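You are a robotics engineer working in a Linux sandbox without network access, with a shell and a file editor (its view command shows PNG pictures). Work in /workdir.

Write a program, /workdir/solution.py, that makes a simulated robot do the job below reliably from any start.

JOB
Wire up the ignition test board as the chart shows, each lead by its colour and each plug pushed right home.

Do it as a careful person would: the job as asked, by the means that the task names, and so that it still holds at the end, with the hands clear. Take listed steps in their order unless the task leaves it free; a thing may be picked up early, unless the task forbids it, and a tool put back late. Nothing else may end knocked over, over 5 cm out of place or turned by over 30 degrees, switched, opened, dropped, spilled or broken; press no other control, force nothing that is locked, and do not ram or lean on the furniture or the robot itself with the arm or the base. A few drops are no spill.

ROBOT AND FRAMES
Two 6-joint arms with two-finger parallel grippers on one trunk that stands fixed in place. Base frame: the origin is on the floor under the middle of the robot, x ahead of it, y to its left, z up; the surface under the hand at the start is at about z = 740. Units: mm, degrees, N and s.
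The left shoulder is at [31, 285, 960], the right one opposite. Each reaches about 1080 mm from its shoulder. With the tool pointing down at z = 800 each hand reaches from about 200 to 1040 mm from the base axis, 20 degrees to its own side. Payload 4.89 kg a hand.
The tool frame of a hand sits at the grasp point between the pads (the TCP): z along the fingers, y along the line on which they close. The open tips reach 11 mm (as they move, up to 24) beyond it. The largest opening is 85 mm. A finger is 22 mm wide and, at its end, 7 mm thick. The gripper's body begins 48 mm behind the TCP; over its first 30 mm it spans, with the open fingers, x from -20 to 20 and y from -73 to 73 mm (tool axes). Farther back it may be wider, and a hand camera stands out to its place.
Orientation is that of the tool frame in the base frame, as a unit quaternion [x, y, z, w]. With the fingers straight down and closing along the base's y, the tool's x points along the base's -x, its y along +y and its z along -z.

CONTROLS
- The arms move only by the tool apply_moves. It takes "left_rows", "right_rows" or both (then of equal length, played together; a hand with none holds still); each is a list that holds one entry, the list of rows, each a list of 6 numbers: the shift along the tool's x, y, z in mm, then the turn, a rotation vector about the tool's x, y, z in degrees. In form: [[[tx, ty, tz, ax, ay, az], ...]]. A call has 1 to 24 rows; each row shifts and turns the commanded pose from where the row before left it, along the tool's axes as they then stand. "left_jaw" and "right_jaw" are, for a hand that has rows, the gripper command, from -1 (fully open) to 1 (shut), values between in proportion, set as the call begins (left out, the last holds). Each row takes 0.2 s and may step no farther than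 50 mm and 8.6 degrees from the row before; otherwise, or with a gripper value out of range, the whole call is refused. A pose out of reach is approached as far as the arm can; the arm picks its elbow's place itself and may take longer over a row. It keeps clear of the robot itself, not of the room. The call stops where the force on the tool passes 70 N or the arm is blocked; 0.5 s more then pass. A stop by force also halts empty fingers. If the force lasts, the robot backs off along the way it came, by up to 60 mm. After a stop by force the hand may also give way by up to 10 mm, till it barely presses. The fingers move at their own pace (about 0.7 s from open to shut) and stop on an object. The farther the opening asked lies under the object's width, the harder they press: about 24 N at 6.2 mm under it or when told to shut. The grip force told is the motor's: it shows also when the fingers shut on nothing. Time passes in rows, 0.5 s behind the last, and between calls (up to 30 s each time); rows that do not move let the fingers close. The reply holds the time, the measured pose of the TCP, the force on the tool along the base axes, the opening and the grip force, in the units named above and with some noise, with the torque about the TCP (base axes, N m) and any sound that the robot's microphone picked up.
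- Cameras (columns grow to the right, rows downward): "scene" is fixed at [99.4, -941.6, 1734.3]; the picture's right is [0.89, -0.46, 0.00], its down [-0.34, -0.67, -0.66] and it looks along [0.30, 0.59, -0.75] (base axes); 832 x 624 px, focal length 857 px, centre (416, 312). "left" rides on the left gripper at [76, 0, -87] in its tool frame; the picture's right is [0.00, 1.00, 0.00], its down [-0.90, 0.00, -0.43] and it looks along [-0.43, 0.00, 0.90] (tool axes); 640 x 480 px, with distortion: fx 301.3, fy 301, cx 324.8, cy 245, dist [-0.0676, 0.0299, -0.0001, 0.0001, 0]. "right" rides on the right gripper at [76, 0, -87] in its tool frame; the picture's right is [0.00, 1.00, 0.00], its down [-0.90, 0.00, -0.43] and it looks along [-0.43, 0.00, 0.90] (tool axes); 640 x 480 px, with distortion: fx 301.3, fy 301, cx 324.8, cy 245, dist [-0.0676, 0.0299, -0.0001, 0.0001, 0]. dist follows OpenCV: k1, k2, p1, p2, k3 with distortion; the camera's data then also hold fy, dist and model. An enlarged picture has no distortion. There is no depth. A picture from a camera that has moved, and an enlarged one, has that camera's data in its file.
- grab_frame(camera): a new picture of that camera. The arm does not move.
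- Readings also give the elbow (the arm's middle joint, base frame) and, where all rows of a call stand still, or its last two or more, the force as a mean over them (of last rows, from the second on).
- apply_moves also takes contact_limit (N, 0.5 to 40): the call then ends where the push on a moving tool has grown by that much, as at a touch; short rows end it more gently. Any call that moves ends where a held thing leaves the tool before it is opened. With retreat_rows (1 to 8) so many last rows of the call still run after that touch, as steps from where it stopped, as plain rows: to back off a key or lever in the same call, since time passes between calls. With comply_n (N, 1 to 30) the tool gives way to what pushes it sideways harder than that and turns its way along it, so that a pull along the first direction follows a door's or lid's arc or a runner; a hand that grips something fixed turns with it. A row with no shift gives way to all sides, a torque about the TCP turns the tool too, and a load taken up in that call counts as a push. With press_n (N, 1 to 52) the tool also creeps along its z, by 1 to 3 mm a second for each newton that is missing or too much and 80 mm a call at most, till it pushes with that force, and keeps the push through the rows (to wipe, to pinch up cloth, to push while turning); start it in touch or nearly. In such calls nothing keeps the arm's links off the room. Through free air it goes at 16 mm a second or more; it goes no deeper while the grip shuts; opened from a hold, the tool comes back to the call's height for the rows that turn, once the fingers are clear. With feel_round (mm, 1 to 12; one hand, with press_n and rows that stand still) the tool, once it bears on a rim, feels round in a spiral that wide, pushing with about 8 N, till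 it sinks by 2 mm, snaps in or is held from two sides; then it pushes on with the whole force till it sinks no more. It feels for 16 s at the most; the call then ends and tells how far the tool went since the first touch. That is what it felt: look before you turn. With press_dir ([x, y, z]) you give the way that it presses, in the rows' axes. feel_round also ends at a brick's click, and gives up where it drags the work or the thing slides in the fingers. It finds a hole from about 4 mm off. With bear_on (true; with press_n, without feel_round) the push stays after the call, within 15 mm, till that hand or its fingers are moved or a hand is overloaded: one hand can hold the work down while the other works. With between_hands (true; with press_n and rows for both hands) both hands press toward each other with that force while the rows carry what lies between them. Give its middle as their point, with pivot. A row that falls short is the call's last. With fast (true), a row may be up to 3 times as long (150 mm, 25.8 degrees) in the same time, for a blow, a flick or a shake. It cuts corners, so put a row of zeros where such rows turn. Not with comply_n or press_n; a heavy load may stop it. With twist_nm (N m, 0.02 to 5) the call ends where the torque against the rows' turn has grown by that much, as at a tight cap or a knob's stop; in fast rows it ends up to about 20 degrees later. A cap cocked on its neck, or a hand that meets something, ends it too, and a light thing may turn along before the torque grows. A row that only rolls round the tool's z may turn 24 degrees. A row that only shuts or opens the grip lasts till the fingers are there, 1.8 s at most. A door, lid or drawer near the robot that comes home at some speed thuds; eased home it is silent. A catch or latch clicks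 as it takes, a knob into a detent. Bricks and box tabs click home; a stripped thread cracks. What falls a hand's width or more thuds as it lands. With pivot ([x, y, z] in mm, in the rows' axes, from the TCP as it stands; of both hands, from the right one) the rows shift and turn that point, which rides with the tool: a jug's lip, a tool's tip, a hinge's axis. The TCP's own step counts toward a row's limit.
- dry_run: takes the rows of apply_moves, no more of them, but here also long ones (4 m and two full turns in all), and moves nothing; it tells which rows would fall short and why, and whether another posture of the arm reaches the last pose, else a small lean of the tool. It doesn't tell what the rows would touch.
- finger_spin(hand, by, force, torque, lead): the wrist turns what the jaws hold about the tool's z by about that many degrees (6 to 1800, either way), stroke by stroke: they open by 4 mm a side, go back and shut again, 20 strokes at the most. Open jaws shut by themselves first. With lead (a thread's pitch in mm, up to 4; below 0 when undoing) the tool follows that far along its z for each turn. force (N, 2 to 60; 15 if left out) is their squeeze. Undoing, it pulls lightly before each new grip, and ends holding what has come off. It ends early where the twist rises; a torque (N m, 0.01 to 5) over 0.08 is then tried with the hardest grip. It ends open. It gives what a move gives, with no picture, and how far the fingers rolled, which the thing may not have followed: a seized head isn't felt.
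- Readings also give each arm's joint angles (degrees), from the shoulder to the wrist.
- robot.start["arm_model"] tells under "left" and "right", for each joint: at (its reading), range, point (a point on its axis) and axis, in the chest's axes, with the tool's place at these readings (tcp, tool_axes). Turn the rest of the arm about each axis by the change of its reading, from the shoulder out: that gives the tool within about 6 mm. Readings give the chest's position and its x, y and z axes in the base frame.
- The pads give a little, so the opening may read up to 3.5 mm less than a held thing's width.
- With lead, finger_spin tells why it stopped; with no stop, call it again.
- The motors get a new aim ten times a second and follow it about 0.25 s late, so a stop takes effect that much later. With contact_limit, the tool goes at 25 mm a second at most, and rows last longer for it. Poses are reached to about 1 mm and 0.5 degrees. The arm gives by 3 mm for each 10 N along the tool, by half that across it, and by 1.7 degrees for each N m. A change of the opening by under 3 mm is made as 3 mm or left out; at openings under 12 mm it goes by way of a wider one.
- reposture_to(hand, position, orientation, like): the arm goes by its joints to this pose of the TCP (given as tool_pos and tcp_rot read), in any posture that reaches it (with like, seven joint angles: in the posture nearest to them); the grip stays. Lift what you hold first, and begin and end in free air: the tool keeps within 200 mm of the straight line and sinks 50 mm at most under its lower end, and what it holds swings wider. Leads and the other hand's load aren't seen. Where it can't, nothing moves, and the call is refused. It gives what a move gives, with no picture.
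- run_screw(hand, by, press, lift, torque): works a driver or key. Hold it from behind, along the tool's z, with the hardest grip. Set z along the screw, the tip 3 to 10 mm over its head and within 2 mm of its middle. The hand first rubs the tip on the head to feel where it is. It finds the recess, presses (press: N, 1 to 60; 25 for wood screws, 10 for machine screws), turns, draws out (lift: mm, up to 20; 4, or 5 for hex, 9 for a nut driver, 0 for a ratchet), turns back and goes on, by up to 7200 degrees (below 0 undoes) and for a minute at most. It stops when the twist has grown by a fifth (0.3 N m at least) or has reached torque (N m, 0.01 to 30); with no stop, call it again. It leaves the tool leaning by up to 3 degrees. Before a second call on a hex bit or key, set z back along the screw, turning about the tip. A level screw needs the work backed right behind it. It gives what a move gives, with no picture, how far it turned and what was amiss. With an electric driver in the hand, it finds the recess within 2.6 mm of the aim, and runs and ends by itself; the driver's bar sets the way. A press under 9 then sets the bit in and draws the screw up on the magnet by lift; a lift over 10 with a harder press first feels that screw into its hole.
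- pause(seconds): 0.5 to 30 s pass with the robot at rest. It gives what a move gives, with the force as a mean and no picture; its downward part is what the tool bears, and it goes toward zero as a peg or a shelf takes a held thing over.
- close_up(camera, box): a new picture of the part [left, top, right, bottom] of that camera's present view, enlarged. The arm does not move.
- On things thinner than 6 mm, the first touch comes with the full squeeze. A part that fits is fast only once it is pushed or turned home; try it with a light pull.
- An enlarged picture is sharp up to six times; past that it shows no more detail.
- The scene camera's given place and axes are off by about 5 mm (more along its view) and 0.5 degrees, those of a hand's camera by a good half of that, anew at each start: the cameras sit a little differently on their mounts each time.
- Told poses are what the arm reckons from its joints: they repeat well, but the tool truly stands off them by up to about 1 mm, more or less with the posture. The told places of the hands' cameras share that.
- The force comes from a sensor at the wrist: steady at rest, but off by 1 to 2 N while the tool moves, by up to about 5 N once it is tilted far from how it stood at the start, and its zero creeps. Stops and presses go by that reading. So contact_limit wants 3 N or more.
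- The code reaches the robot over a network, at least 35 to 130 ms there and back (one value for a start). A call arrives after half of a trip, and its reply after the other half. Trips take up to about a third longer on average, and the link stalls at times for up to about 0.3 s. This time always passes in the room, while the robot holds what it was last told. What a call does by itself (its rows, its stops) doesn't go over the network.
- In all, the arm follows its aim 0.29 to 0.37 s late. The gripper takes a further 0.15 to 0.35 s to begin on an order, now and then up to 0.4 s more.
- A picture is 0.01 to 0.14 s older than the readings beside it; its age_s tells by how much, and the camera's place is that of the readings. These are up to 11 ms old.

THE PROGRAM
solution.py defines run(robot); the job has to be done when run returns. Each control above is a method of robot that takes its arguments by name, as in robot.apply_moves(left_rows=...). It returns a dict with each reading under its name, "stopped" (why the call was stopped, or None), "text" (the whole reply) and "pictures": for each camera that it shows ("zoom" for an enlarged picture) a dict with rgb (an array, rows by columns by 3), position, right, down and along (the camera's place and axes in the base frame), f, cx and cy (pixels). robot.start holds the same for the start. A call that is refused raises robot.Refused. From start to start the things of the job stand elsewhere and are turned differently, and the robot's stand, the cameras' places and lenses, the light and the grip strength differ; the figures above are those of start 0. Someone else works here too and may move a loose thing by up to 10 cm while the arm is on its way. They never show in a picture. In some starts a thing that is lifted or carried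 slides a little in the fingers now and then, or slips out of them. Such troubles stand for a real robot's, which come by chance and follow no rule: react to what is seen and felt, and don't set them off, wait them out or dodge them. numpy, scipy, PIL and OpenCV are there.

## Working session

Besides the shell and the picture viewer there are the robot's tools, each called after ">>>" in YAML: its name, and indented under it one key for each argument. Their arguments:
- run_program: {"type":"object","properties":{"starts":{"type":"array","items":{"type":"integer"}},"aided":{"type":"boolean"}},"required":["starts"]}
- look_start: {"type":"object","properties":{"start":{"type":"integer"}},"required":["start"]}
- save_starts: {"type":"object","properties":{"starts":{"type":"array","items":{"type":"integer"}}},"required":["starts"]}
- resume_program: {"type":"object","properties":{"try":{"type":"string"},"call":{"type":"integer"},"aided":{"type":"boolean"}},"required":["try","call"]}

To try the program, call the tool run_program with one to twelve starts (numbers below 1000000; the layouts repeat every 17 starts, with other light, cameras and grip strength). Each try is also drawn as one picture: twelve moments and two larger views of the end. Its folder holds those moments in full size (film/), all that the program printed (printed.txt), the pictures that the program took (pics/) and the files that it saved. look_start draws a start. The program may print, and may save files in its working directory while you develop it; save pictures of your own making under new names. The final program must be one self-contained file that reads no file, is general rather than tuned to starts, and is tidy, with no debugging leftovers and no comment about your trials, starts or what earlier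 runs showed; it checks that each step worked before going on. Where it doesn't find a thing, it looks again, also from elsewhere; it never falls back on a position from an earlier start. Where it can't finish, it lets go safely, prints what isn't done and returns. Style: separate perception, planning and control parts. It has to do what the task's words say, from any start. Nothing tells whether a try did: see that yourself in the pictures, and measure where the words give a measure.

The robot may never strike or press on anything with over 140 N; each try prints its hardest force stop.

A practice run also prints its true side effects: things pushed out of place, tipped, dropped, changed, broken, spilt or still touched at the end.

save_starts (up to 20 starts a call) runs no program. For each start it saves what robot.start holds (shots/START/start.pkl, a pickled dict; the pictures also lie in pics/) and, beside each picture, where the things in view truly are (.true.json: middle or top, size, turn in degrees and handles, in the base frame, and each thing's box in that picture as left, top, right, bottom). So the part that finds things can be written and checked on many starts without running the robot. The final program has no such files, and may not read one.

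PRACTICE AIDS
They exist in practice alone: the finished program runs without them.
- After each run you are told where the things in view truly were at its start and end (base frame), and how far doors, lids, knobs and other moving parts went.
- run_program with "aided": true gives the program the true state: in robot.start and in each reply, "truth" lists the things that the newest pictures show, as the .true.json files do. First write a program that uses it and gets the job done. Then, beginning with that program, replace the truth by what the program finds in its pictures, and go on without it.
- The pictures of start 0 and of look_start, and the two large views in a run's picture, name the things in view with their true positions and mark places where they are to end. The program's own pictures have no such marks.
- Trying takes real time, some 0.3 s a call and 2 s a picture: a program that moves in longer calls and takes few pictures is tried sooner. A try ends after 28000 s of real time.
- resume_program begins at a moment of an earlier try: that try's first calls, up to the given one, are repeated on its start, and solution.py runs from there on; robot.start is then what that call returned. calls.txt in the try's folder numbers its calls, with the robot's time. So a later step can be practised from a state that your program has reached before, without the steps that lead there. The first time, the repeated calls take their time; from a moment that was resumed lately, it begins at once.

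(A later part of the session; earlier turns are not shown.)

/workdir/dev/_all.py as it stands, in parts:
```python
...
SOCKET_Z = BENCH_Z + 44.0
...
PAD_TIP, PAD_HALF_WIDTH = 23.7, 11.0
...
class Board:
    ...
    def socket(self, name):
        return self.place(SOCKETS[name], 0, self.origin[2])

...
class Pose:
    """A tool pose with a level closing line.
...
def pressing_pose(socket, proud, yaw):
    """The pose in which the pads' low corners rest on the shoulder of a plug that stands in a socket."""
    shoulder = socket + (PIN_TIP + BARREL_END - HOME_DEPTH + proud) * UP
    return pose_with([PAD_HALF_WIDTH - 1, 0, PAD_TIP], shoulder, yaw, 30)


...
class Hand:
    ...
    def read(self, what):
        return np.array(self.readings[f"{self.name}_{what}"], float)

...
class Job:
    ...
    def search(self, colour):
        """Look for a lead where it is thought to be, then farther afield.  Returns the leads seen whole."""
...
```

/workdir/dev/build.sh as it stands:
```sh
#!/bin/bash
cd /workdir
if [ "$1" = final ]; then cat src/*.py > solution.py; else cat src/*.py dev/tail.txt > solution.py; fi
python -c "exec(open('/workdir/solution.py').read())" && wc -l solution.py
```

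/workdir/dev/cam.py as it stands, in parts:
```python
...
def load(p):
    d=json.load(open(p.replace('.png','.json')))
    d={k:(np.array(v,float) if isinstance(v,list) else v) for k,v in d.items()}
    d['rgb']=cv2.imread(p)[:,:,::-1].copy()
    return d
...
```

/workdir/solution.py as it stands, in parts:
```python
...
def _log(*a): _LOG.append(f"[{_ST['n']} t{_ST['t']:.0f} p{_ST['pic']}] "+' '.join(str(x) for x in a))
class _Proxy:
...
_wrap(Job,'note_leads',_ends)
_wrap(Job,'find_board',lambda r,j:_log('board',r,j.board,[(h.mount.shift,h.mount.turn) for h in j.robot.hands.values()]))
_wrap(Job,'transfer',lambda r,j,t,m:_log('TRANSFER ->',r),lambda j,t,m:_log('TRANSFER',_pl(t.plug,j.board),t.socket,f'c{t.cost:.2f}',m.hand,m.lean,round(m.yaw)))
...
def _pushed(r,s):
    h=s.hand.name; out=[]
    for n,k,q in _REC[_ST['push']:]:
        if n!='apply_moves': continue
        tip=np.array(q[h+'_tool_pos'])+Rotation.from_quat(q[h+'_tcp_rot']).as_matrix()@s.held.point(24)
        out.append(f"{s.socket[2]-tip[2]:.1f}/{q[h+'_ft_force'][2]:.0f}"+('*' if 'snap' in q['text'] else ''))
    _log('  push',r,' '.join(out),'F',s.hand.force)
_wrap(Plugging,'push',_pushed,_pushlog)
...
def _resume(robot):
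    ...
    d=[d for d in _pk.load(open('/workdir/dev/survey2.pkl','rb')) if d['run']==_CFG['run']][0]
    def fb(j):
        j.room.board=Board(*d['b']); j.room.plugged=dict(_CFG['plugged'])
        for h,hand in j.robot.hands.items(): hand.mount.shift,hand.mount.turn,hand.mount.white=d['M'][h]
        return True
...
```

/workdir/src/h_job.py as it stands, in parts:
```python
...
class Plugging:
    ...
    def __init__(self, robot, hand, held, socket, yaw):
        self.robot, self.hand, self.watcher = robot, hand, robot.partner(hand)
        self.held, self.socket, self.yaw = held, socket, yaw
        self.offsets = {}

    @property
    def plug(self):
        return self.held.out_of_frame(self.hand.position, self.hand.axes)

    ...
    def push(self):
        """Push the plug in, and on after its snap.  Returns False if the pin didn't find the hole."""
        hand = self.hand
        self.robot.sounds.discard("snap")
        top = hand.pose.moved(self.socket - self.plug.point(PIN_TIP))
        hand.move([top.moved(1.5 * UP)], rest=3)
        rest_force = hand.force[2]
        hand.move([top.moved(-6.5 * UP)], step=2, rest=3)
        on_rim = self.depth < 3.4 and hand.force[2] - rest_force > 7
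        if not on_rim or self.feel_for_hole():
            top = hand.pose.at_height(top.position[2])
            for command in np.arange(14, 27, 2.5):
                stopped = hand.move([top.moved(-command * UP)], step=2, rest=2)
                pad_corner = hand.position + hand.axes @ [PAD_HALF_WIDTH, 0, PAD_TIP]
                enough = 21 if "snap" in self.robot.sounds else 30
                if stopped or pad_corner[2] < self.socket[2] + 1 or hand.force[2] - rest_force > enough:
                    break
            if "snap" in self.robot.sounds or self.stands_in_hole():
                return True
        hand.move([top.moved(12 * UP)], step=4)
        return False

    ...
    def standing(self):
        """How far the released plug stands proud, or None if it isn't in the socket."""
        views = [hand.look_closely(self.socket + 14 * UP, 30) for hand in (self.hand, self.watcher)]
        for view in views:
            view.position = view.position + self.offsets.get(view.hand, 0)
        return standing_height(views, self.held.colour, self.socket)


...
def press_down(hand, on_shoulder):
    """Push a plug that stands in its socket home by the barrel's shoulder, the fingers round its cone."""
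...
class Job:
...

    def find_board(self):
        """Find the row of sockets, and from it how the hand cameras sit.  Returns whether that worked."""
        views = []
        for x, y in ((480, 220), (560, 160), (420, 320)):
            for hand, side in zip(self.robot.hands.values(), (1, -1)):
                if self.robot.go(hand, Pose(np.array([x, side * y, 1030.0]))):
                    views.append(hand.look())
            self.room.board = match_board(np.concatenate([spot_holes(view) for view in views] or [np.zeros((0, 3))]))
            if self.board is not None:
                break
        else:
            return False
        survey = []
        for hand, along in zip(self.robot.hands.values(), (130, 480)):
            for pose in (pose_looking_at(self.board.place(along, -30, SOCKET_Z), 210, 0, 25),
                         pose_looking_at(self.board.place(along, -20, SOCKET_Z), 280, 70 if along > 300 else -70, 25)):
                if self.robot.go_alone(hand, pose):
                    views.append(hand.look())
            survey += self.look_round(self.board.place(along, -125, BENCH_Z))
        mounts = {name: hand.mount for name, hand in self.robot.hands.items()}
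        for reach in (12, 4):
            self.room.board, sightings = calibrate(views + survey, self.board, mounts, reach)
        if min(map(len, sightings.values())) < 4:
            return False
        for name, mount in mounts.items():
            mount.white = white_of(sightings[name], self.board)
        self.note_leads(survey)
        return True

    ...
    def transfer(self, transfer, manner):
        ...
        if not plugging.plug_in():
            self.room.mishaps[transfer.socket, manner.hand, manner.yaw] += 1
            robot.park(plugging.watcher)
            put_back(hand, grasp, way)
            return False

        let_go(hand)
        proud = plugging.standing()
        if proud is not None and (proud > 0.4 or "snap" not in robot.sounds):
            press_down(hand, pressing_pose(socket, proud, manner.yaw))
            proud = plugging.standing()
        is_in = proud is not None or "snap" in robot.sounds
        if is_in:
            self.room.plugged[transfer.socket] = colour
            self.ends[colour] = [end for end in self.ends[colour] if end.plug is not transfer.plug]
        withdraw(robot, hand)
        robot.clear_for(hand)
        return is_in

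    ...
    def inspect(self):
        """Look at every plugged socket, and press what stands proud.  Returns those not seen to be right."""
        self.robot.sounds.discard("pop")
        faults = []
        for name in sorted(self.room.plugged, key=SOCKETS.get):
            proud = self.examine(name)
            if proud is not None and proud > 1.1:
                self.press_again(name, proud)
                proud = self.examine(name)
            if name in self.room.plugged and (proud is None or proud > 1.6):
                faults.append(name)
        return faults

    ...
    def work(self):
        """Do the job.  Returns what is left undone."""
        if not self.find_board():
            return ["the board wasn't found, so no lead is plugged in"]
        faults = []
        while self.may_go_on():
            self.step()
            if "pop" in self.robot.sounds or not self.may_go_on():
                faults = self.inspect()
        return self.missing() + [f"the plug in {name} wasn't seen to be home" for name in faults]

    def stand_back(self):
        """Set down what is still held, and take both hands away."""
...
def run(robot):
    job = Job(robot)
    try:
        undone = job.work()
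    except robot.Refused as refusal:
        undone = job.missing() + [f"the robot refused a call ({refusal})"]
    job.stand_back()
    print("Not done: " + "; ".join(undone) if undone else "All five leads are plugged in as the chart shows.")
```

```bash
cd /workdir && cat dev/t_final.py; cat dev/g.sh; ls runs | tail -22; python dev/t_final.py $(ls runs | grep '^015')
```

```text
import pickle,sys,numpy as np
for r in sys.argv[1:]:
    rec=pickle.load(open(f'/workdir/runs/{r}/rec.pkl','rb')); last={}; hi=[]
    for n,(k,a,q) in enumerate(rec):
        if k in('close_up','grab_frame'):
            for t in q.get('truth',[]):
                if t['name'].endswith('plug'):
                    c=t['centre']
                    if t['tilt']<8 and c[2]<800: last[t['name'][:3],round(c[1]/20)]=c[2]
                    elif k=='grab_frame' and c[2]>752: hi.append((t['name'][:3],tuple(np.round(c).astype(int).tolist()),t['tilt']))
    print(r,[(k[0],v) for k,v in sorted(last.items(),key=lambda x:-x[0][1])],set(hi))
#!/bin/bash
# compact story of a run
grep "TRANSFER\|SHIFT\|NOPARK\|STOP\|PHANTOM\|LAY\|INSPECT\|TXT\|PRESS\|Trace\|Error" /workdir/runs/$1/log.txt | grep -v "heard: snap\|TXT stopped" | sed 's/hand out of reach, approached as far as the arm can: row [0-9, ]*(row [0-9]*://; s/stopped in row [0-9]* //; s/; the commanded.*//; s/  */ /g' | cut -c1-125 | awk '{k=$4$5$6; if($5=="->"){printf "   => %s\n",$6} else if(k!=p||$4=="TRANSFER")print; p=k}' | sed ':a;N;$!ba;s/\n   =>/ =>/g'
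013_start30
013_start32
013_start33
014_start18
014_start20
014_start21
014_start22
014_start23
014_start24
014_start27
014_start29
014_start31
015_start34
015_start35
015_start36
015_start37
015_start38
015_start39
015_start40
015_start41
015_start42
015_start44
015_start34 [('yel', 791.0), ('yel', 791.0), ('bla', 791.0), ('blu', 791.0), ('bla', 791.0), ('blu', 791.0), ('gre', 791.0), ('gre', 791.0), ('red', 791.0), ('red', 791.0)] set()
015_start35 [('yel', 791.0), ('yel', 791.0), ('bla', 791.0), ('blu', 791.0), ('bla', 791.0), ('blu', 791.0), ('gre', 791.0), ('gre', 791.0), ('red', 791.0), ('red', 791.0)] {('bla', (436, 339, 753), 50)}
015_start36 [('yel', 791.0), ('yel', 791.0), ('bla', 791.0), ('blu', 791.0), ('bla', 791.0), ('blu', 791.0), ('gre', 791.0), ('gre', 791.0), ('red', 791.0), ('red', 791.0)] set()
015_start37 [('yel', 791.0), ('yel', 791.0), ('bla', 791.0), ('blu', 791.0), ('bla', 791.0), ('blu', 791.0), ('gre', 791.0), ('gre', 791.0), ('red', 791.0), ('red', 791.0)] set()
015_start38 [('yel', 791.0), ('yel', 791.0), ('bla', 792.0), ('blu', 791.0), ('bla', 791.0), ('blu', 791.0), ('gre', 791.0), ('gre', 791.0), ('red', 791.0), ('red', 791.0)] set()
015_start39 [('yel', 791.0), ('yel', 791.0), ('bla', 791.0), ('blu', 791.0), ('bla', 791.0), ('blu', 791.0), ('gre', 791.0), ('gre', 791.0), ('red', 791.0), ('red', 791.0)] set()
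015_start40 [('yel', 791.0), ('yel', 791.0), ('bla', 791.0), ('blu', 791.0), ('bla', 791.0), ('blu', 791.0), ('gre', 791.0), ('gre', 791.0), ('red', 791.0), ('red', 791.0)] set()
015_start41 [('yel', 791.0), ('yel', 791.0), ('bla', 791.0), ('blu', 791.0), ('bla', 791.0), ('blu', 791.0), ('gre', 791.0), ('gre', 791.0), ('red', 791.0), ('red', 791.0)] set()
015_start42 [('yel', 791.0), ('yel', 791.0), ('bla', 791.0), ('blu', 791.0), ('bla', 791.0), ('blu', 791.0), ('gre', 791.0), ('gre', 791.0), ('red', 791.0), ('red', 791.0)] set()
015_start44 [('yel', 791.0), ('yel', 791.0), ('bla', 791.0), ('blu', 791.0), ('bla', 791.0), ('blu', 791.0), ('gre', 791.0), ('gre', 791.0), ('red', 791.0), ('red', 791.0)] set()
```

```bash
cd /workdir && for r in runs/015* runs/014*; do echo $r; grep -A14 -B0 -E "stepped" $r/log.txt | tail -0; grep -E "standing|PRESS" $r/log.txt | tail -14 | awk '{printf "%s %s | ", $5, $6}'; echo; done | cut -c1-260
```

```text
runs/015_start34
yellow -0.5 | yellow -0.5 | green -0.5 | green -0.75 | yellow 0.0 | yellow 0.0 | black -0.75 | blue -0.75 | black -1.25 | blue -0.25 | green -0.5 | green -1.0 | red -1.0 | red -1.25 | 
runs/015_start35
green -0.75 | green -0.5 | black -1.0 | black -1.25 | yellow 0.75 | yellow 0.75 | black -0.25 | blue 0.5 | black 0.75 | blue 0.5 | green 0.25 | green 0.25 | red 0.5 | red 1.0 | 
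runs/015_start36
yellow -0.75 | yellow -0.75 | blue -0.75 | blue -0.75 | yellow 0.75 | yellow 0.5 | black -0.5 | blue 0.5 | black 0.25 | blue 0.0 | green 0.0 | green 0.0 | red 0.25 | red 1.0 | 
runs/015_start37
yellow -0.75 | green -1.0 | green -0.75 | yellow -0.75 | yellow -0.5 | yellow -0.5 | black -1.0 | blue -0.25 | black -1.0 | blue 0.25 | green 0.0 | green -0.25 | red -0.5 | red -0.5 | 
runs/015_start38
blue 0.25 | blue -0.75 | yellow 0.25 | yellow 0.25 | black 0.5 | blue 1.5 | -51.3/1/o20 -4.5/1/o20 | blue 0.75 | black 0.5 | blue 0.75 | green 0.5 | green 0.5 | red 0.5 | red -0.75 | 
runs/015_start39
blue -1.0 | blue -0.75 | yellow 1.0 | yellow 0.25 | black -0.75 | blue 0.25 | black -0.25 | blue 0.25 | green 0.0 | green 0.25 | red 0.25 | red 1.25 | -51.5/-1/o19 -4.0/-0/o19 | red 1.75 | 
runs/015_start40
blue -0.5 | blue -0.5 | yellow -0.25 | yellow -0.75 | yellow -1.0 | yellow -0.5 | black -1.0 | blue -0.5 | black -0.25 | blue -1.5 | green -1.25 | green -0.75 | red -1.0 | red 0.25 | 
runs/015_start41
blue -0.75 | blue -0.75 | green -0.75 | green -1.0 | yellow -0.75 | yellow 0.0 | black -0.75 | blue -0.5 | black -0.5 | blue -1.0 | green -1.25 | green -1.0 | red -0.75 | red -1.25 | 
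runs/015_start42
yellow -0.5 | yellow -0.5 | green -0.75 | green -0.5 | yellow -0.25 | yellow -0.5 | black -0.5 | blue 0.25 | black 0.0 | blue -0.75 | green -1.5 | green -1.0 | red -0.75 | red -0.5 | 
runs/015_start44
yellow 1.5 | -51.7/1/o20 -3.6/0/o20 | yellow 1.25 | yellow 0.5 | black -0.25 | blue 0.25 | black -0.25 | blue 0.25 | green 0.75 | green 0.5 | red 0.75 | red 1.25 | -51.8/-1/o22 -4.2/-0/o22 | red 0.25 | 
runs/014_start18
black -1.25 | black -1.0 | yellow -0.5 | yellow -1.0 | yellow 0.0 | yellow -0.25 | black -1.0 | blue -0.25 | black -1.0 | blue 0.25 | green 0.25 | green 0.25 | red -0.25 | red 0.25 | 
runs/014_start20
yellow -0.75 | yellow -0.5 | green -1.0 | green -0.75 | yellow -0.75 | yellow -0.5 | black -0.75 | blue 0.0 | black 0.25 | blue 0.0 | green 0.25 | green 0.25 | red 0.25 | red 0.75 | 
runs/014_start21
red -0.75 | red -0.75 | blue -0.75 | blue -0.75 | yellow 0.75 | yellow 0.25 | black -0.75 | blue -0.25 | black -1.0 | blue -0.25 | green -0.25 | green -0.75 | red -1.0 | red -0.5 | 
runs/014_start22
yellow -0.25 | yellow -0.75 | blue -0.75 | blue -0.5 | yellow -0.5 | yellow 0.0 | black -0.75 | blue -0.5 | black -0.25 | blue -0.75 | green -0.5 | green -0.25 | red -0.25 | red -1.0 | 
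runs/014_start23
blue -0.75 | blue -0.75 | yellow -0.75 | yellow -0.75 | yellow -0.25 | yellow 0.0 | black -1.25 | blue -0.25 | black -0.75 | blue -0.5 | green -0.25 | green -0.75 | red 0.0 | red -0.75 | 
runs/014_start24
blue -0.75 | blue -1.0 | green -1.0 | green -0.75 | yellow 0.0 | yellow 0.0 | black -0.75 | blue 0.0 | black -0.5 | blue 0.0 | green 0.25 | green 0.0 | red 0.0 | red -0.5 | 
runs/014_start27
yellow -0.5 | yellow -0.25 | black -0.75 | black -0.5 | yellow -0.75 | yellow -0.5 | black -0.25 | blue -0.75 | black -1.75 | blue 0.0 | green 0.0 | green 0.0 | red 0.0 | red -0.25 | 
runs/014_start29
blue -0.75 | blue -0.75 | yellow -0.5 | yellow -0.75 | yellow 0.0 | yellow 0.0 | black 0.0 | blue -0.25 | black -1.0 | blue -0.25 | green -0.5 | green -0.5 | red -0.75 | red -0.75 | 
runs/014_start31
red -0.75 | red -0.75 | yellow -0.75 | yellow -0.5 | yellow -2.0 | yellow -1.25 | black -2.0 | blue -1.5 | black -2.0 | blue -0.5 | green -1.25 | green -1.25 | red -1.0 | red -0.75 | 
```

```bash
cd /workdir && grep -E "  push|standing|TRANSFER [a-z]" runs/015_start38/log.txt | cut -c1-200 | head -50; grep -h "  push" runs/015_start3[4-7]/log.txt | cut -c1-200 | head -20
```

```text
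[30 t51 p15] TRANSFER green [ 607.  -209.5    7.2] yaw-96 tilt0 s0.62 REGULATOR AC c0.38 right 45 60
[58 t102 p22]   push True -1.1/-1 5.1/3 11.4/7* 11.5/14 11.6/20 F [-2.1  0.1 20.1]
[63 t107 p24]   standing green -0.5  err[-0.5  1.8 -1.2] truetilt90
[88 t159 p31] TRANSFER green [ 371.9 -165.7    7.2] yaw173 tilt-0 s0.52 STATOR CHARGE c0.00 right 45 0
[115 t204 p38]   push True -1.4/-2 4.6/5 8.0/13 11.9/12* 11.9/16 12.0/24 F [-3.  -3.2 23.7]
[120 t209 p40]   standing green -0.75  err[-0.6  1.8 -1.2] truetilt90
[128 t223 p43] TRANSFER red [368.3 -93.5   7.2] yaw75 tilt-0 s0.51 REGULATOR DC c0.46 right 45 -15
[154 t269 p50]   push True -1.2/-1 4.4/5 11.3/6* 11.7/11 11.8/17 11.8/22 F [-1.6 -1.5 22.3]
[159 t274 p52]   standing red -0.75  err[-0.5  1.8 -1.2] truetilt90
[203 t359 p63] TRANSFER red [ 542.7 -160.7    7.2] yaw153 tilt-0 s0.54 BATTERY PLUS c0.00 right 52 -30
[229 t403 p70]   push True -1.0/-1 5.7/3 8.0/14 12.0/12* 12.0/17 12.1/25 F [-0.7  0.9 24.7]
[234 t408 p72]   standing red -0.75  err[-0.3  1.8 -1.2] truetilt89
[244 t422 p77] TRANSFER black [  -4.9 -110.4    7.2] yaw87 tilt0 s0.45 CDI KEY c0.48 left 45 0
[273 t473 p84]   push True -2.1/1 4.0/6 7.5/14 11.1/13* 11.2/19 11.2/24 F [ 0.4  3.3 24.1]
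[278 t478 p86]   standing black -1.0  err[-0.9  1.8 -2.2] truetilt89
[287 t492 p90] TRANSFER black [ 308.3 -121.2    8. ] yaw-152 tilt4 s0.44 SWITCH OFF c0.00 left 45 0
[314 t536 p97]   push True -1.4/1 3.8/6 7.4/15 11.5/12* 11.6/18 11.6/22 F [-1.8  2.5 22.4]
[319 t541 p99]   standing black -1.0  err[-0.7  1.8 -1.2] truetilt89
[327 t554 p102] TRANSFER yellow [  56.2 -144.2    7.5] yaw84 tilt-1 s0.54 CDI COIL c0.35 left 45 0
[355 t601 p109]   push True -1.2/1 5.3/6 11.7/9* 11.7/14 11.7/22 F [-1.4  4.8 22.1]
[360 t606 p111]   standing yellow -0.75  err[-0.9  1.8 -1.2] truetilt89
[368 t620 p114] TRANSFER yellow [ 259.6 -140.8    7.2] yaw-154 tilt0 s0.47 COIL IN c0.00 left 45 15
[393 t661 p121]   push True -1.1/1 4.7/7 11.9/9* 11.9/14 12.0/20 12.0/25 F [-3.2  5.9 25.2]
[398 t666 p123]   standing yellow -0.75  err[-1.   1.8 -1.2] truetilt89
[406 t680 p126] TRANSFER blue [ -80.6 -250.8    7.2] yaw95 tilt0 s0.66 CDI PULSE c0.53 left 45 30
[437 t731 p133]   push True -1.3/2 4.0/7 10.6/11* 10.6/17 10.6/22 10.6/30 F [-2.4  7.8 29.8]
[442 t736 p135]   standing blue 0.25  err[-0.8  1.8 -2.2] truetilt90
[449 t749 p138] TRANSFER blue [ 248.9 -172.9    7.2] yaw176 tilt0 s0.59 STATOR PULSE c0.00 right 45 0
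[475 t794 p145]   push True -1.4/-2 4.3/5 11.6/6* 11.8/11 11.8/16 11.8/22 F [-5.9 -3.3 22.3]
[480 t798 p147]   standing blue -0.75  err[-0.6  1.8 -1.2] truetilt89
[484 t807 p148]   standing yellow 0.25  err[-1.   1.8 -1.2] truetilt89
[486 t809 p149]   standing yellow 0.25  err[-0.9  1.8 -1.2] truetilt90
[488 t811 p150]   standing black 0.5  err[-0.9  1.8 -2.2] truetilt89
[490 t813 p151]   standing blue 1.5  err[-0.8  1.8 -2.2] truetilt90
[505 t837 p152]   standing blue 0.75  err[-0.8  1.8 -1.2] truetilt88
[508 t842 p153]   standing black 0.5  err[-0.7  1.8 -1.2] truetilt90
[511 t850 p154]   standing blue 0.75  err[-0.6  1.8 -1.2] truetilt89
[513 t852 p155]   standing green 0.5  err[-0.6  1.8 -1.2] truetilt90
[515 t854 p156]   standing green 0.5  err[-0.5  1.8 -1.2] truetilt90
[517 t855 p157]   standing red 0.5  err[-0.5  1.8 -1.2] truetilt90
[519 t860 p158]   standing red -0.75  err[-0.3  1.8 -1.2] truetilt89
[59 t94 p22]   push True -1.6/-1 3.8/5 7.3/13 11.6/10* 11.6/16 13.4/17 15.9/16 F [ 1.3 -1.4 16.5]
[97 t151 p34]   push True -1.6/-1 4.1/4 7.7/13 11.9/10* 12.0/17 12.0/21 F [ 0.4 -4.1 20.7]
[141 t215 p48]   push True -1.6/1 4.1/6 7.6/15 12.2/10* 12.2/16 13.2/18 15.3/20 F [ 0.9  3.8 20.5]
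[182 t272 p61]   push True -1.4/1 4.0/7 7.6/16 11.7/12* 11.8/16 13.0/20 14.1/22 F [ 2.9  4.3 22.4]
[224 t333 p73]   push True -1.3/1 4.3/7 7.8/15 12.0/11* 12.0/16 13.9/18 16.1/19 F [ 0.9  3.8 19.4]
[265 t396 p85]   push True -1.5/-1 3.8/4 7.3/12 11.7/8* 11.7/14 12.6/18 13.8/20 F [-0.3 -3.3 20.2]
[308 t458 p98]   push True -1.7/1 4.3/6 6.7/15 10.8/13* 10.9/18 13.3/18 F [ 0.2  4.1 18.4]
[359 t528 p116]   push True -2.0/1 3.5/6 7.4/16 11.3/11* 11.4/18 12.3/22 13.4/24 F [ 1.   6.2 24.5]
[400 t588 p128]   push True -1.1/-1 4.0/5 7.7/14 11.8/11* 11.9/14 13.7/17 F [-1.4 -1.4 16.8]
[441 t645 p140]   push True -0.4/-2 4.1/4 7.8/13 11.8/11* 11.7/16 13.9/17 15.9/19 F [ 0.8 -2.3 18.6]
[61 t103 p22]   push True -1.8/0 3.9/6 7.2/14 11.9/11* 11.9/15 12.0/19 15.6/18 15.9/23 F [-1.1  4.9 22.8]
[116 t183 p38]   push True -1.2/2 4.1/7 7.3/14 7.8/16 12.0/12* 12.0/17 12.1/21 13.3/23 F [-3.5  2.6 22.6]
[175 t286 p54]   push True -0.5/2 4.2/8 7.3/14 11.8/11* 11.9/15 12.1/21 13.3/22 13.1/26 F [-1.1 -1.6 26.2]
[219 t352 p67]   push True -1.6/0 4.7/6 11.0/10* 11.0/16 11.7/22 F [-3.5  2.  22.1]
[258 t412 p79]   push True -1.6/1 3.9/6 7.9/16 11.8/11* 11.9/18 14.0/18 15.4/23 F [-0.9  3.3 23.4]
[298 t475 p91]   push True -1.5/2 4.3/8 7.9/16 12.1/13* 12.1/18 12.8/23 F [-1.1 -2.  23.1]
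[357 t574 p107]   push True -1.7/2 4.7/8 7.9/16 12.2/12* 12.2/17 13.3/21 13.3/26 F [-3.3 -2.6 25.9]
[398 t629 p121]   push True -0.8/2 5.0/7 10.9/10* 11.5/14 12.6/20 13.9/21 13.9/27 F [-3.2 -2.9 27. ]
[463 t730 p141]   push True -1.4/1 3.7/6 7.6/16 12.0/11* 12.3/18 14.3/19 15.6/21 F [-1.5  3.5 20.6]
[520 t815 p159]   push True -1.1/1 5.7/5 8.3/16 12.3/14* 12.4/18 13.7/22 F [-1.4  4.6 22.4]
```

```bash
cd /workdir && cat > dev/t_lg.py <<'E'
import pickle,sys,numpy as np
np.set_printoptions(precision=2,suppress=True,linewidth=200)
r=sys.argv[1]; rec=pickle.load(open(f'/workdir/runs/{r}/rec.pkl','rb'))
for end in map(int,sys.argv[2:]):
    print('--',end)
    for n in range(end-5,end+4):
        k,a,q=rec[n]
        if k!='apply_moves': continue
        h='left' if 'left_rows' in a else 'right'
        print(n,h,len(a[h+'_rows'][0]),np.array(q[h+'_tool_pos']),np.array(q[h+'_ft_force']),np.array(q[h+'_moment']),q[h+'_opening'],q[h+'_grip_force'],'snap' in q['text'])
E
python dev/t_lg.py 015_start38 273 314 437 393; python - <<'E'
import pickle
rec=pickle.load(open('/workdir/runs/015_start38/rec.pkl','rb'))
for n in (278,319,442,490,505):
    print(n,[ (t['name'],t['centre'],t['tilt'],t.get('size')) for t in rec[n][2].get('truth',[]) if t['name'].endswith('plug')])
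print(rec[278][2]['truth'][0])
E
```

```text
-- 273
268 left 4 [462.5 125.5 822.4] [0.1 1.7 0.6] [-0.17  0.11 -0.15] 12.3 43.3 False
269 left 7 [462.1 125.9 816.2] [0.  2.7 6. ] [-0.14  0.07 -0.13] 12.3 43.7 False
270 left 6 [461.8 125.7 812.6] [-0.5  3.1 14.4] [-0.11 -0.01 -0.16] 12.3 43.7 False
271 left 4 [461.7 125.8 809. ] [ 0.5  2.2 12.6] [-0.08  0.02 -0.11] 12.3 43.7 True
272 left 4 [461.7 125.8 808.9] [ 0.4  2.9 19.4] [-0.08  0.06 -0.15] 12.3 43.6 False
273 left 4 [461.6 125.8 808.8] [ 0.4  3.3 24.1] [-0.06  0.03 -0.19] 12.3 43.5 False
274 left 4 [461.9 125.8 809.1] [0.7 2.1 3.5] [-0.12  0.1  -0.17] 12.3 44.0 False
275 left 1 [462.  125.5 808.9] [0.5 0.6 3.8] [-0.21  0.1  -0.18] 21.9 0.1 False
276 left 5 [423.1 125.5 847. ] [0.7 1.5 0. ] [-0.14  0.09 -0.17] 21.9 0.2 False
-- 314
309 left 4 [463.   11.1 824. ] [0.2 1.7 0.9] [-0.12  0.15 -0.18] 12.0 44.2 False
310 left 7 [462.9  11.2 818.7] [0.2 2.6 6.5] [-0.18  0.07 -0.2 ] 12.0 43.8 False
311 left 6 [462.6  11.2 815. ] [ 0.   3.4 14.6] [-0.13 -0.04 -0.16] 12.0 43.7 False
312 left 4 [462.6  11.3 810.9] [ 0.7  2.9 12. ] [-0.11 -0.03 -0.17] 12.0 43.8 True
313 left 4 [462.5  11.3 810.8] [-0.5  3.6 17.9] [-0.08 -0.11 -0.16] 12.0 43.6 False
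314 left 4 [462.4  11.3 810.7] [-1.8  2.5 22.4] [-0.13 -0.09 -0.19] 12.0 43.8 False
315 left 3 [462.9  11.2 811. ] [1.3 1.7 4.5] [-0.17  0.09 -0.2 ] 12.0 43.5 False
316 left 1 [463.1  10.9 809.7] [0.4 1.7 0.8] [-0.16  0.13 -0.18] 21.6 0.0 False
317 left 5 [423.8  11.4 848.5] [0.8 1.5 0.2] [-0.15  0.14 -0.18] 21.6 0.0 False
-- 437
432 left 4 [464.2  75.7 819.8] [-0.4  2.5  1.6] [-0.29  0.19 -0.29] 12.3 44.0 False
433 left 7 [463.3  75.6 814.4] [-1.9  3.9  7.1] [-0.21  0.09 -0.28] 12.3 44.0 False
434 left 6 [463.3  75.4 807.7] [-0.8  4.3 10.6] [-0.19  0.06 -0.32] 12.3 43.7 True
435 left 4 [463.3  75.3 807.6] [-1.6  4.9 17.1] [-0.07  0.11 -0.28] 12.3 43.6 False
436 left 4 [463.2  75.3 807.5] [-1.8  6.  22.3] [ 0.02  0.1  -0.29] 12.3 43.8 False
437 left 4 [463.1  75.2 807.4] [-2.4  7.8 29.8] [ 0.1   0.05 -0.33] 12.3 43.6 False
438 left 4 [463.5  75.5 807.8] [0.1 3.4 2.6] [-0.31  0.14 -0.33] 12.3 43.6 False
439 left 1 [463.5  75.3 807.6] [0.2 2.3 4.3] [-0.28  0.15 -0.34] 21.6 0.0 False
440 left 5 [426.1  53.8 841. ] [0.3 2.9 1.1] [-0.29  0.17 -0.29] 21.9 0.1 False
-- 393
388 left 4 [462.7 245.6 824. ] [0.1 2.2 1.3] [-0.23  0.21 -0.24] 12.3 43.9 False
389 left 7 [462.3 245.6 818.1] [-0.6  2.9  6.9] [-0.21  0.04 -0.23] 12.3 43.9 False
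390 left 6 [462.  245.5 810.9] [-1.9  4.7  9.3] [-0.1   0.08 -0.18] 12.3 43.2 True
391 left 4 [461.8 245.6 810.7] [-1.3  3.4 14. ] [-0.12 -0.09 -0.2 ] 12.3 43.6 False
392 left 4 [461.7 245.5 810.6] [-3.   5.5 19.6] [-0.05 -0.12 -0.16] 12.3 43.3 False
393 left 4 [461.6 245.4 810.5] [-3.2  5.9 25.2] [-0.03 -0.18 -0.15] 12.3 43.6 False
394 left 3 [462.1 245.7 810.8] [0.1 2.7 4.6] [-0.2   0.01 -0.24] 12.3 43.3 False
395 left 1 [462.4 245.8 809.8] [-0.2  2.1  1.3] [-0.21  0.12 -0.26] 21.6 0.1 False
396 left 5 [423.2 235.  846.8] [0.3 2.3 0.8] [-0.21  0.15 -0.24] 21.6 0.0 False
278 [('yellow plug', [338.0, 201.0, 746.0], 90, [12.0, 12.0, 36.0]), ('yellow plug', [252.0, -108.0, 746.0], 90, [12.0, 12.0, 36.0]), ('black plug', [481.0, 125.0, 792.0], 1, [12.0, 12.0, 36.0]), ('black plug', [354.0, -62.0, 746.0], 88, [12.0, 12.0, 36.0]), ('blue plug', [229.0, 337.0, 746.0], 90, [12.0, 12.0, 36.0]), ('blue plug', [256.0, 18.0, 746.0], 90, [12.0, 12.0, 36.0]), ('green plug', [481.0, -120.0, 791.0], 0, [12.0, 12.0, 36.0]), ('green plug', [481.0, -210.0, 791.0], 0, [12.0, 12.0, 36.0]), ('red plug', [481.0, -250.0, 791.0], 0, [12.0, 12.0, 36.0]), ('red plug', [481.0, -355.0, 791.0], 1, [12.0, 12.0, 36.0])]
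319 [('yellow plug', [338.0, 201.0, 746.0], 90, [12.0, 12.0, 36.0]), ('yellow plug', [252.0, -108.0, 746.0], 90, [12.0, 12.0, 36.0]), ('black plug', [481.0, 125.0, 792.0], 1, [12.0, 12.0, 36.0]), ('black plug', [481.0, 10.0, 791.0], 1, [12.0, 12.0, 36.0]), ('blue plug', [229.0, 337.0, 746.0], 90, [12.0, 12.0, 36.0]), ('blue plug', [256.0, 18.0, 746.0], 90, [12.0, 12.0, 36.0]), ('green plug', [481.0, -120.0, 791.0], 0, [12.0, 12.0, 36.0]), ('green plug', [481.0, -210.0, 791.0], 0, [12.0, 12.0, 36.0]), ('red plug', [481.0, -250.0, 791.0], 0, [12.0, 12.0, 36.0]), ('red plug', [481.0, -355.0, 791.0], 1, [12.0, 12.0, 36.0])]
442 [('yellow plug', [481.0, 165.0, 791.0], 0, [12.0, 12.0, 36.0]), ('yellow plug', [481.0, 250.0, 791.0], 1, [12.0, 12.0, 36.0]), ('black plug', [481.0, 125.0, 792.0], 1, [12.0, 12.0, 36.0]), ('black plug', [481.0, 10.0, 791.0], 1, [12.0, 12.0, 36.0]), ('blue plug', [481.0, 85.0, 792.0], 0, [12.0, 12.0, 36.0]), ('blue plug', [302.0, 1.0, 746.0], 90, [12.0, 12.0, 36.0]), ('green plug', [481.0, -120.0, 791.0], 0, [12.0, 12.0, 36.0]), ('green plug', [481.0, -210.0, 791.0], 0, [12.0, 12.0, 36.0]), ('red plug', [481.0, -250.0, 791.0], 0, [12.0, 12.0, 36.0]), ('red plug', [481.0, -355.0, 791.0], 1, [12.0, 12.0, 36.0])]
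490 [('yellow plug', [481.0, 165.0, 791.0], 0, [12.0, 12.0, 36.0]), ('yellow plug', [481.0, 250.0, 791.0], 1, [12.0, 12.0, 36.0]), ('black plug', [481.0, 125.0, 792.0], 1, [12.0, 12.0, 36.0]), ('black plug', [481.0, 10.0, 791.0], 0, [12.0, 12.0, 36.0]), ('blue plug', [481.0, 85.0, 792.0], 0, [12.0, 12.0, 36.0]), ('blue plug', [481.0, -80.0, 791.0], 1, [12.0, 12.0, 36.0]), ('green plug', [481.0, -120.0, 791.0], 0, [12.0, 12.0, 36.0]), ('green plug', [481.0, -210.0, 791.0], 0, [12.0, 12.0, 36.0]), ('red plug', [481.0, -250.0, 791.0], 0, [12.0, 12.0, 36.0]), ('red plug', [481.0, -355.0, 791.0], 1, [12.0, 12.0, 36.0])]
505 [('yellow plug', [481.0, 165.0, 791.0], 0, [12.0, 12.0, 36.0]), ('yellow plug', [481.0, 250.0, 791.0], 1, [12.0, 12.0, 36.0]), ('black plug', [481.0, 125.0, 792.0], 1, [12.0, 12.0, 36.0]), ('black plug', [481.0, 10.0, 791.0], 0, [12.0, 12.0, 36.0]), ('blue plug', [481.0, 85.0, 791.0], 2, [12.0, 12.0, 36.0]), ('blue plug', [481.0, -80.0, 791.0], 1, [12.0, 12.0, 36.0]), ('green plug', [481.0, -120.0, 791.0], 0, [12.0, 12.0, 36.0]), ('green plug', [481.0, -210.0, 791.0], 0, [12.0, 12.0, 36.0]), ('red plug', [481.0, -250.0, 791.0], 0, [12.0, 12.0, 36.0]), ('red plug', [481.0, -355.0, 791.0], 1, [12.0, 12.0, 36.0])]
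{'name': 'yellow lead', 'centre': [303.0, 44.0, 742.0], 'corners': [[260.0, -84.0, 746.0], [260.0, -84.0, 746.0], [335.0, 176.0, 746.0], [335.0, 176.0, 746.0]], 'top_z': 746.0}
```

```bash
cd /workdir && cat > dev/t_corner.py <<'E'
import pickle,sys,re,numpy as np
from scipy.spatial.transform import Rotation
np.set_printoptions(precision=1,suppress=True,linewidth=200)
for r in sys.argv[1:]:
    rec=pickle.load(open(f'/workdir/runs/{r}/rec.pkl','rb'))
    log=open(f'/workdir/runs/{r}/log.txt').read()
    sz=float(re.search(r'origin=array\(\[[^\]]*?([\d.]+)\s*\]\)',log).group(1))
    out=[]
    for m in re.finditer(r'\[(\d+) .*  push True (.*) F',log):
        end=int(m.group(1)); seq=m.group(2).split()
        i=[j for j,s in enumerate(seq) if '*' in s]
        if not i: out.append('nosnap'); continue
        n=end-(len(seq)-1-i[0]); k,a,q=rec[n]
        h='left' if 'left_rows' in a else 'right'
        def corner(q): return (np.array(q[h+'_tool_pos'])+Rotation.from_quat(q[h+'_tcp_rot']).as_matrix()@[11,0,23.7])[2]-784
        sink=rec[end+1][2][h+'_tool_pos'][2]-rec[end+2][2][h+'_tool_pos'][2]
        out.append(f"{corner(q):.1f}>{corner(rec[end][2]):.1f}/{sink:.1f}")
    print(r,f'{sz-784:.1f}',' '.join(out))
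E
python dev/t_corner.py $(ls runs | grep '^01[45]')
```

```text
014_start18 0.2 3.9>0.3/0.4 2.7>0.2/0.0 3.7>0.3/0.3 3.5>0.5/0.0 2.0>0.6/0.2 2.9>0.5/0.2 3.9>0.9/0.3 1.9>0.5/0.1 5.1>0.2/0.1 2.7>0.3/0.2
014_start20 -0.5 4.1>2.6/0.0 3.9>3.6/0.9 3.5>3.2/0.0 3.1>2.9/0.9 4.2>4.0/0.8 3.5>2.0/1.2 3.7>2.7/0.9 3.6>3.4/0.9 4.6>2.3/1.1 3.2>1.7/0.8
014_start21 0.1 3.5>0.1/0.2 4.5>3.9/0.0 5.1>4.6/0.8 2.1>1.3/0.1 5.5>0.3/0.3 2.4>0.3/0.4 3.1>0.2/0.2 6.2>3.7/0.0 5.0>0.4/0.2 4.4>2.6/0.9
014_start22 0.8 1.9>1.7/0.1 5.3>5.0/0.8 1.8>1.8/1.2 5.0>4.8/0.3 4.4>4.0/0.1 5.1>4.7/1.2 1.3>1.3/1.2 5.2>4.9/0.7 4.8>4.7/0.3 4.9>4.2/0.8
014_start23 0.0 3.7>3.5/0.0 1.8>1.6/1.0 3.6>3.5/1.0 1.9>1.7/0.7 3.3>3.1/1.0 3.1>2.9/0.9 3.0>2.1/0.9 3.5>3.3/1.1 3.6>3.3/0.9 3.5>2.4/0.1
014_start24 -0.5 2.4>2.1/0.9 1.5>1.1/0.0 1.9>1.6/1.4 0.6>0.5/0.9 4.9>4.0/1.6 3.9>3.7/0.1 3.3>3.0/0.0 3.1>3.1/1.1 2.2>2.0/1.2 2.6>2.4/1.1
014_start27 0.5 3.7>0.2/0.3 4.3>1.2/0.8 3.7>3.4/1.2 4.3>4.1/1.0 3.9>-0.2/0.4 5.4>3.0/0.0 6.3>4.9/-0.1 3.2>2.9/-0.2 3.4>0.3/0.4 1.2>1.2/0.0
014_start29 1.0 2.6>2.2/0.0 4.3>4.0/0.8 3.1>2.9/0.1 4.8>4.4/1.1 2.0>1.8/0.9 4.2>3.2/0.8 6.0>5.7/0.9 5.7>5.5/0.8 3.9>3.6/1.1 4.0>2.4/0.1
014_start31 1.7 2.2>2.2/0.8 5.6>5.4/1.3 4.6>3.9/1.1 6.3>6.2/1.0 4.3>3.9/0.9 3.7>3.4/1.1 4.5>3.6/0.0 3.9>3.6/0.0 2.7>2.7/0.0 5.1>5.1/1.3
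015_start34 1.3 5.5>1.1/1.1 4.3>4.1/0.1 3.4>0.3/0.3 4.7>2.2/0.0 4.4>0.1/0.0 4.9>2.6/1.1 3.9>1.3/0.9 6.1>3.8/0.0 2.7>0.8/-0.1 5.5>1.3/1.1
015_start35 -1.0 3.9>-0.2/0.2 1.8>0.4/0.7 2.1>0.6/0.1 3.2>2.4/-0.2 3.3>-0.4/0.3 2.5>1.7/0.0 1.8>0.5/0.2 3.8>0.5/0.3 3.2>-0.4/0.3 1.3>-0.2/0.1
015_start36 -0.7 1.7>1.4/1.3 2.4>2.3/0.0 3.5>1.9/0.0 2.3>1.4/0.1 3.3>3.0/1.0 3.6>3.5/1.0 4.4>2.3/1.0 2.4>2.2/1.1 3.1>1.7/1.2 2.6>1.7/0.8
015_start37 0.5 3.2>0.3/0.2 4.8>0.5/0.0 4.1>0.6/0.0 3.3>1.6/1.0 3.6>1.2/0.0 3.4>0.5/0.3 2.6>0.9/0.7 3.0>1.4/0.9 4.5>0.4/0.4 4.2>0.7/0.5
015_start38 -1.2 1.5>1.3/0.0 2.5>2.3/0.0 3.0>2.2/1.1 3.7>3.5/0.0 0.6>0.4/0.2 2.5>2.4/1.3 0.4>0.2/0.2 2.8>2.6/1.0 0.7>0.5/0.2 2.5>2.1/2.2
015_start39 -1.0 2.7>0.2/0.4 3.0>0.6/0.0 3.3>0.3/0.2 1.1>0.1/0.4 4.2>0.5/0.2 2.0>0.2/-0.4 3.2>0.4/0.4 2.8>0.6/0.1 3.5>0.6/0.0 2.2>0.6/0.3
015_start40 1.0 2.6>2.3/1.8 6.0>5.8/0.0 2.6>2.3/0.8 5.5>4.7/1.1 5.5>4.4/0.0 3.8>3.6/0.8 5.8>4.9/-0.1 5.7>5.1/1.2 4.1>3.8/0.9 2.9>1.9/0.0
015_start41 1.0 4.9>4.7/1.2 4.0>3.9/1.0 6.0>4.6/1.2 4.7>4.7/1.2 4.3>2.9/1.9 4.8>4.0/1.1 4.3>4.0/0.0 5.8>5.4/1.1 5.3>4.3/0.8 5.9>5.6/-0.1
015_start42 0.9 4.8>4.6/0.2 4.7>4.3/0.1 4.5>4.1/1.4 3.7>3.6/1.0 3.0>2.4/1.1 3.6>3.3/0.8 6.1>5.1/1.1 5.3>5.1/1.0 6.4>6.2/0.9 5.1>4.2/0.8
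015_start44 -0.4 4.3>3.4/1.1 3.0>2.8/0.9 4.5>3.4/1.0 2.8>2.7/1.2 1.7>1.6/0.8 2.2>1.8/0.9 3.7>3.3/1.0 2.2>1.9/-0.1 6.0>4.6/1.0 2.8>2.7/0.9
```

```bash
cd /workdir && cat dev/ed.py && cp -r src dev/src015 && python - <<'E'
import sys; sys.path.insert(0,'dev')
p='src/h_job.py'; s=open(p).read()
def rep(a,b):
    global s
    assert s.count(a)==1,(s.count(a),a); s=s.replace(a,b)
rep('''        self.offsets = {}

    @property
    def plug(self):''','''        self.offsets = {}
        self.bottomed = False   # the snapped-in plug has borne a firm push, with the pads clear of the socket

    @property
    def plug(self):''')
rep('''                pad_corner = hand.position + hand.axes @ [PAD_HALF_WIDTH, 0, PAD_TIP]
                enough = 21 if "snap" in self.robot.sounds else 30
                if stopped or pad_corner[2] < self.socket[2] + 1 or hand.force[2] - rest_force > enough:
                    break
''','''                load, snapped = hand.force[2] - rest_force, "snap" in self.robot.sounds
                if stopped or (hand.position + hand.axes @ [PAD_HALF_WIDTH, 0, PAD_TIP])[2] < SOCKET_Z + 1.1:
                    break
                self.bottomed |= snapped and load > 12
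                if load > (21 if snapped else 30):
                    break
''')
rep('''        if proud is not None and (proud > 0.4 or "snap" not in robot.sounds):
            press_down(hand, pressing_pose(socket, proud, manner.yaw))
            proud = plugging.standing()
        is_in = proud is not None or "snap" in robot.sounds
        if is_in:
''','''        is_in = proud is not None or "snap" in robot.sounds
        if is_in and (not plugging.bottomed or (proud or 0) > 0.4):
            press_down(hand, pressing_pose(socket, proud or 0, manner.yaw))
            is_in = plugging.standing() is not None or "snap" in robot.sounds
        if is_in:
''')
rep('''(proud is None or proud > 1.6)''','''(proud is None or proud > 2.5)''')
rep('''    def find_board(self):
        """Find the row of sockets, and from it how the hand cameras sit.  Returns whether that worked."""
''','''    def find_board(self, aside):
        """Find the row of sockets, and from it how the hand cameras sit.  Returns whether that worked.

        All the viewpoints are moved by aside."""
''')
rep('''Pose(np.array([x, side * y, 1030.0]))''','''Pose(np.array([x - aside, side * y, 1030.0]))''')
rep('''zip(self.robot.hands.values(), (130, 480)):''','''zip(self.robot.hands.values(), (130 + aside, 480 - aside)):''')
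rep('''        if not self.find_board():''','''        if not any(self.find_board(aside) for aside in (0, 45)):''')
rep('''({refusal})"]
    job.stand_back()
''','''({refusal})"]
    finally:
        job.stand_back()
''')
open(p,'w').write(s)
p='dev/tail.txt'; s=open(p).read()
rep("lambda r,j:_log('board'","lambda r,j,a:_log('board'")
rep("def fb(j):","def fb(j,a):")
rep("_log('  push',r,","_log('  push',r,s.bottomed,")
open(p,'w').write(s)
E
cat > dev/t_corner2.py <<'E'
import pickle,sys,re,numpy as np
from scipy.spatial.transform import Rotation
for r in sys.argv[1:]:
    rec=pickle.load(open(f'/workdir/runs/{r}/rec.pkl','rb'))
    log=open(f'/workdir/runs/{r}/log.txt').read()
    out=[]
    for m in re.finditer(r'\[(\d+) .*  push True (.*) F',log):
        end=int(m.group(1)); seq=m.group(2).split(); ok=False; sn=False
        for j,s in enumerate(seq):
            k,a,q=rec[end-(len(seq)-1-j)]
            if k!='apply_moves': continue
            h='left' if 'left_rows' in a else 'right'
            if j==0: f0=q[h+'_ft_force'][2]
            sn|='*' in s
            c=(np.array(q[h+'_tool_pos'])+Rotation.from_quat(q[h+'_tcp_rot']).as_matrix()@[11,0,23.7])[2]-784
            if j>1 and c<1.1: break
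            ok|=sn and q[h+'_ft_force'][2]-f0>12
        out.append('.' if ok else 'P')
    print(r,''.join(out))
E
python dev/t_corner2.py $(ls runs | grep '^01[45]'); dev/build.sh
```

```text
def edit(f,pairs):
    f='/workdir/'+f; s=open(f).read()
    for a,b in pairs:
        assert a in s,(f,a)
        s=s.replace(a,b)
    open(f,'w').write(s)
def between(f,a,b,new):
    f='/workdir/'+f; s=open(f).read(); i=s.index(a); j=s.index(b,i) if b else len(s)
    open(f,'w').write(s[:i]+new+s[j:])
014_start18 ..........
014_start20 ..........
014_start21 ..........
014_start22 ..P...P...
014_start23 ..........
014_start24 ...P......
014_start27 .........P
014_start29 ..........
014_start31 P.......P.
015_start34 ..........
015_start35 ..........
015_start36 ..........
015_start37 ..........
015_start38 ....P.P.P.
015_start39 ..........
015_start40 ..........
015_start41 ..........
015_start42 ..........
015_start44 ..........
2114 solution.py
```

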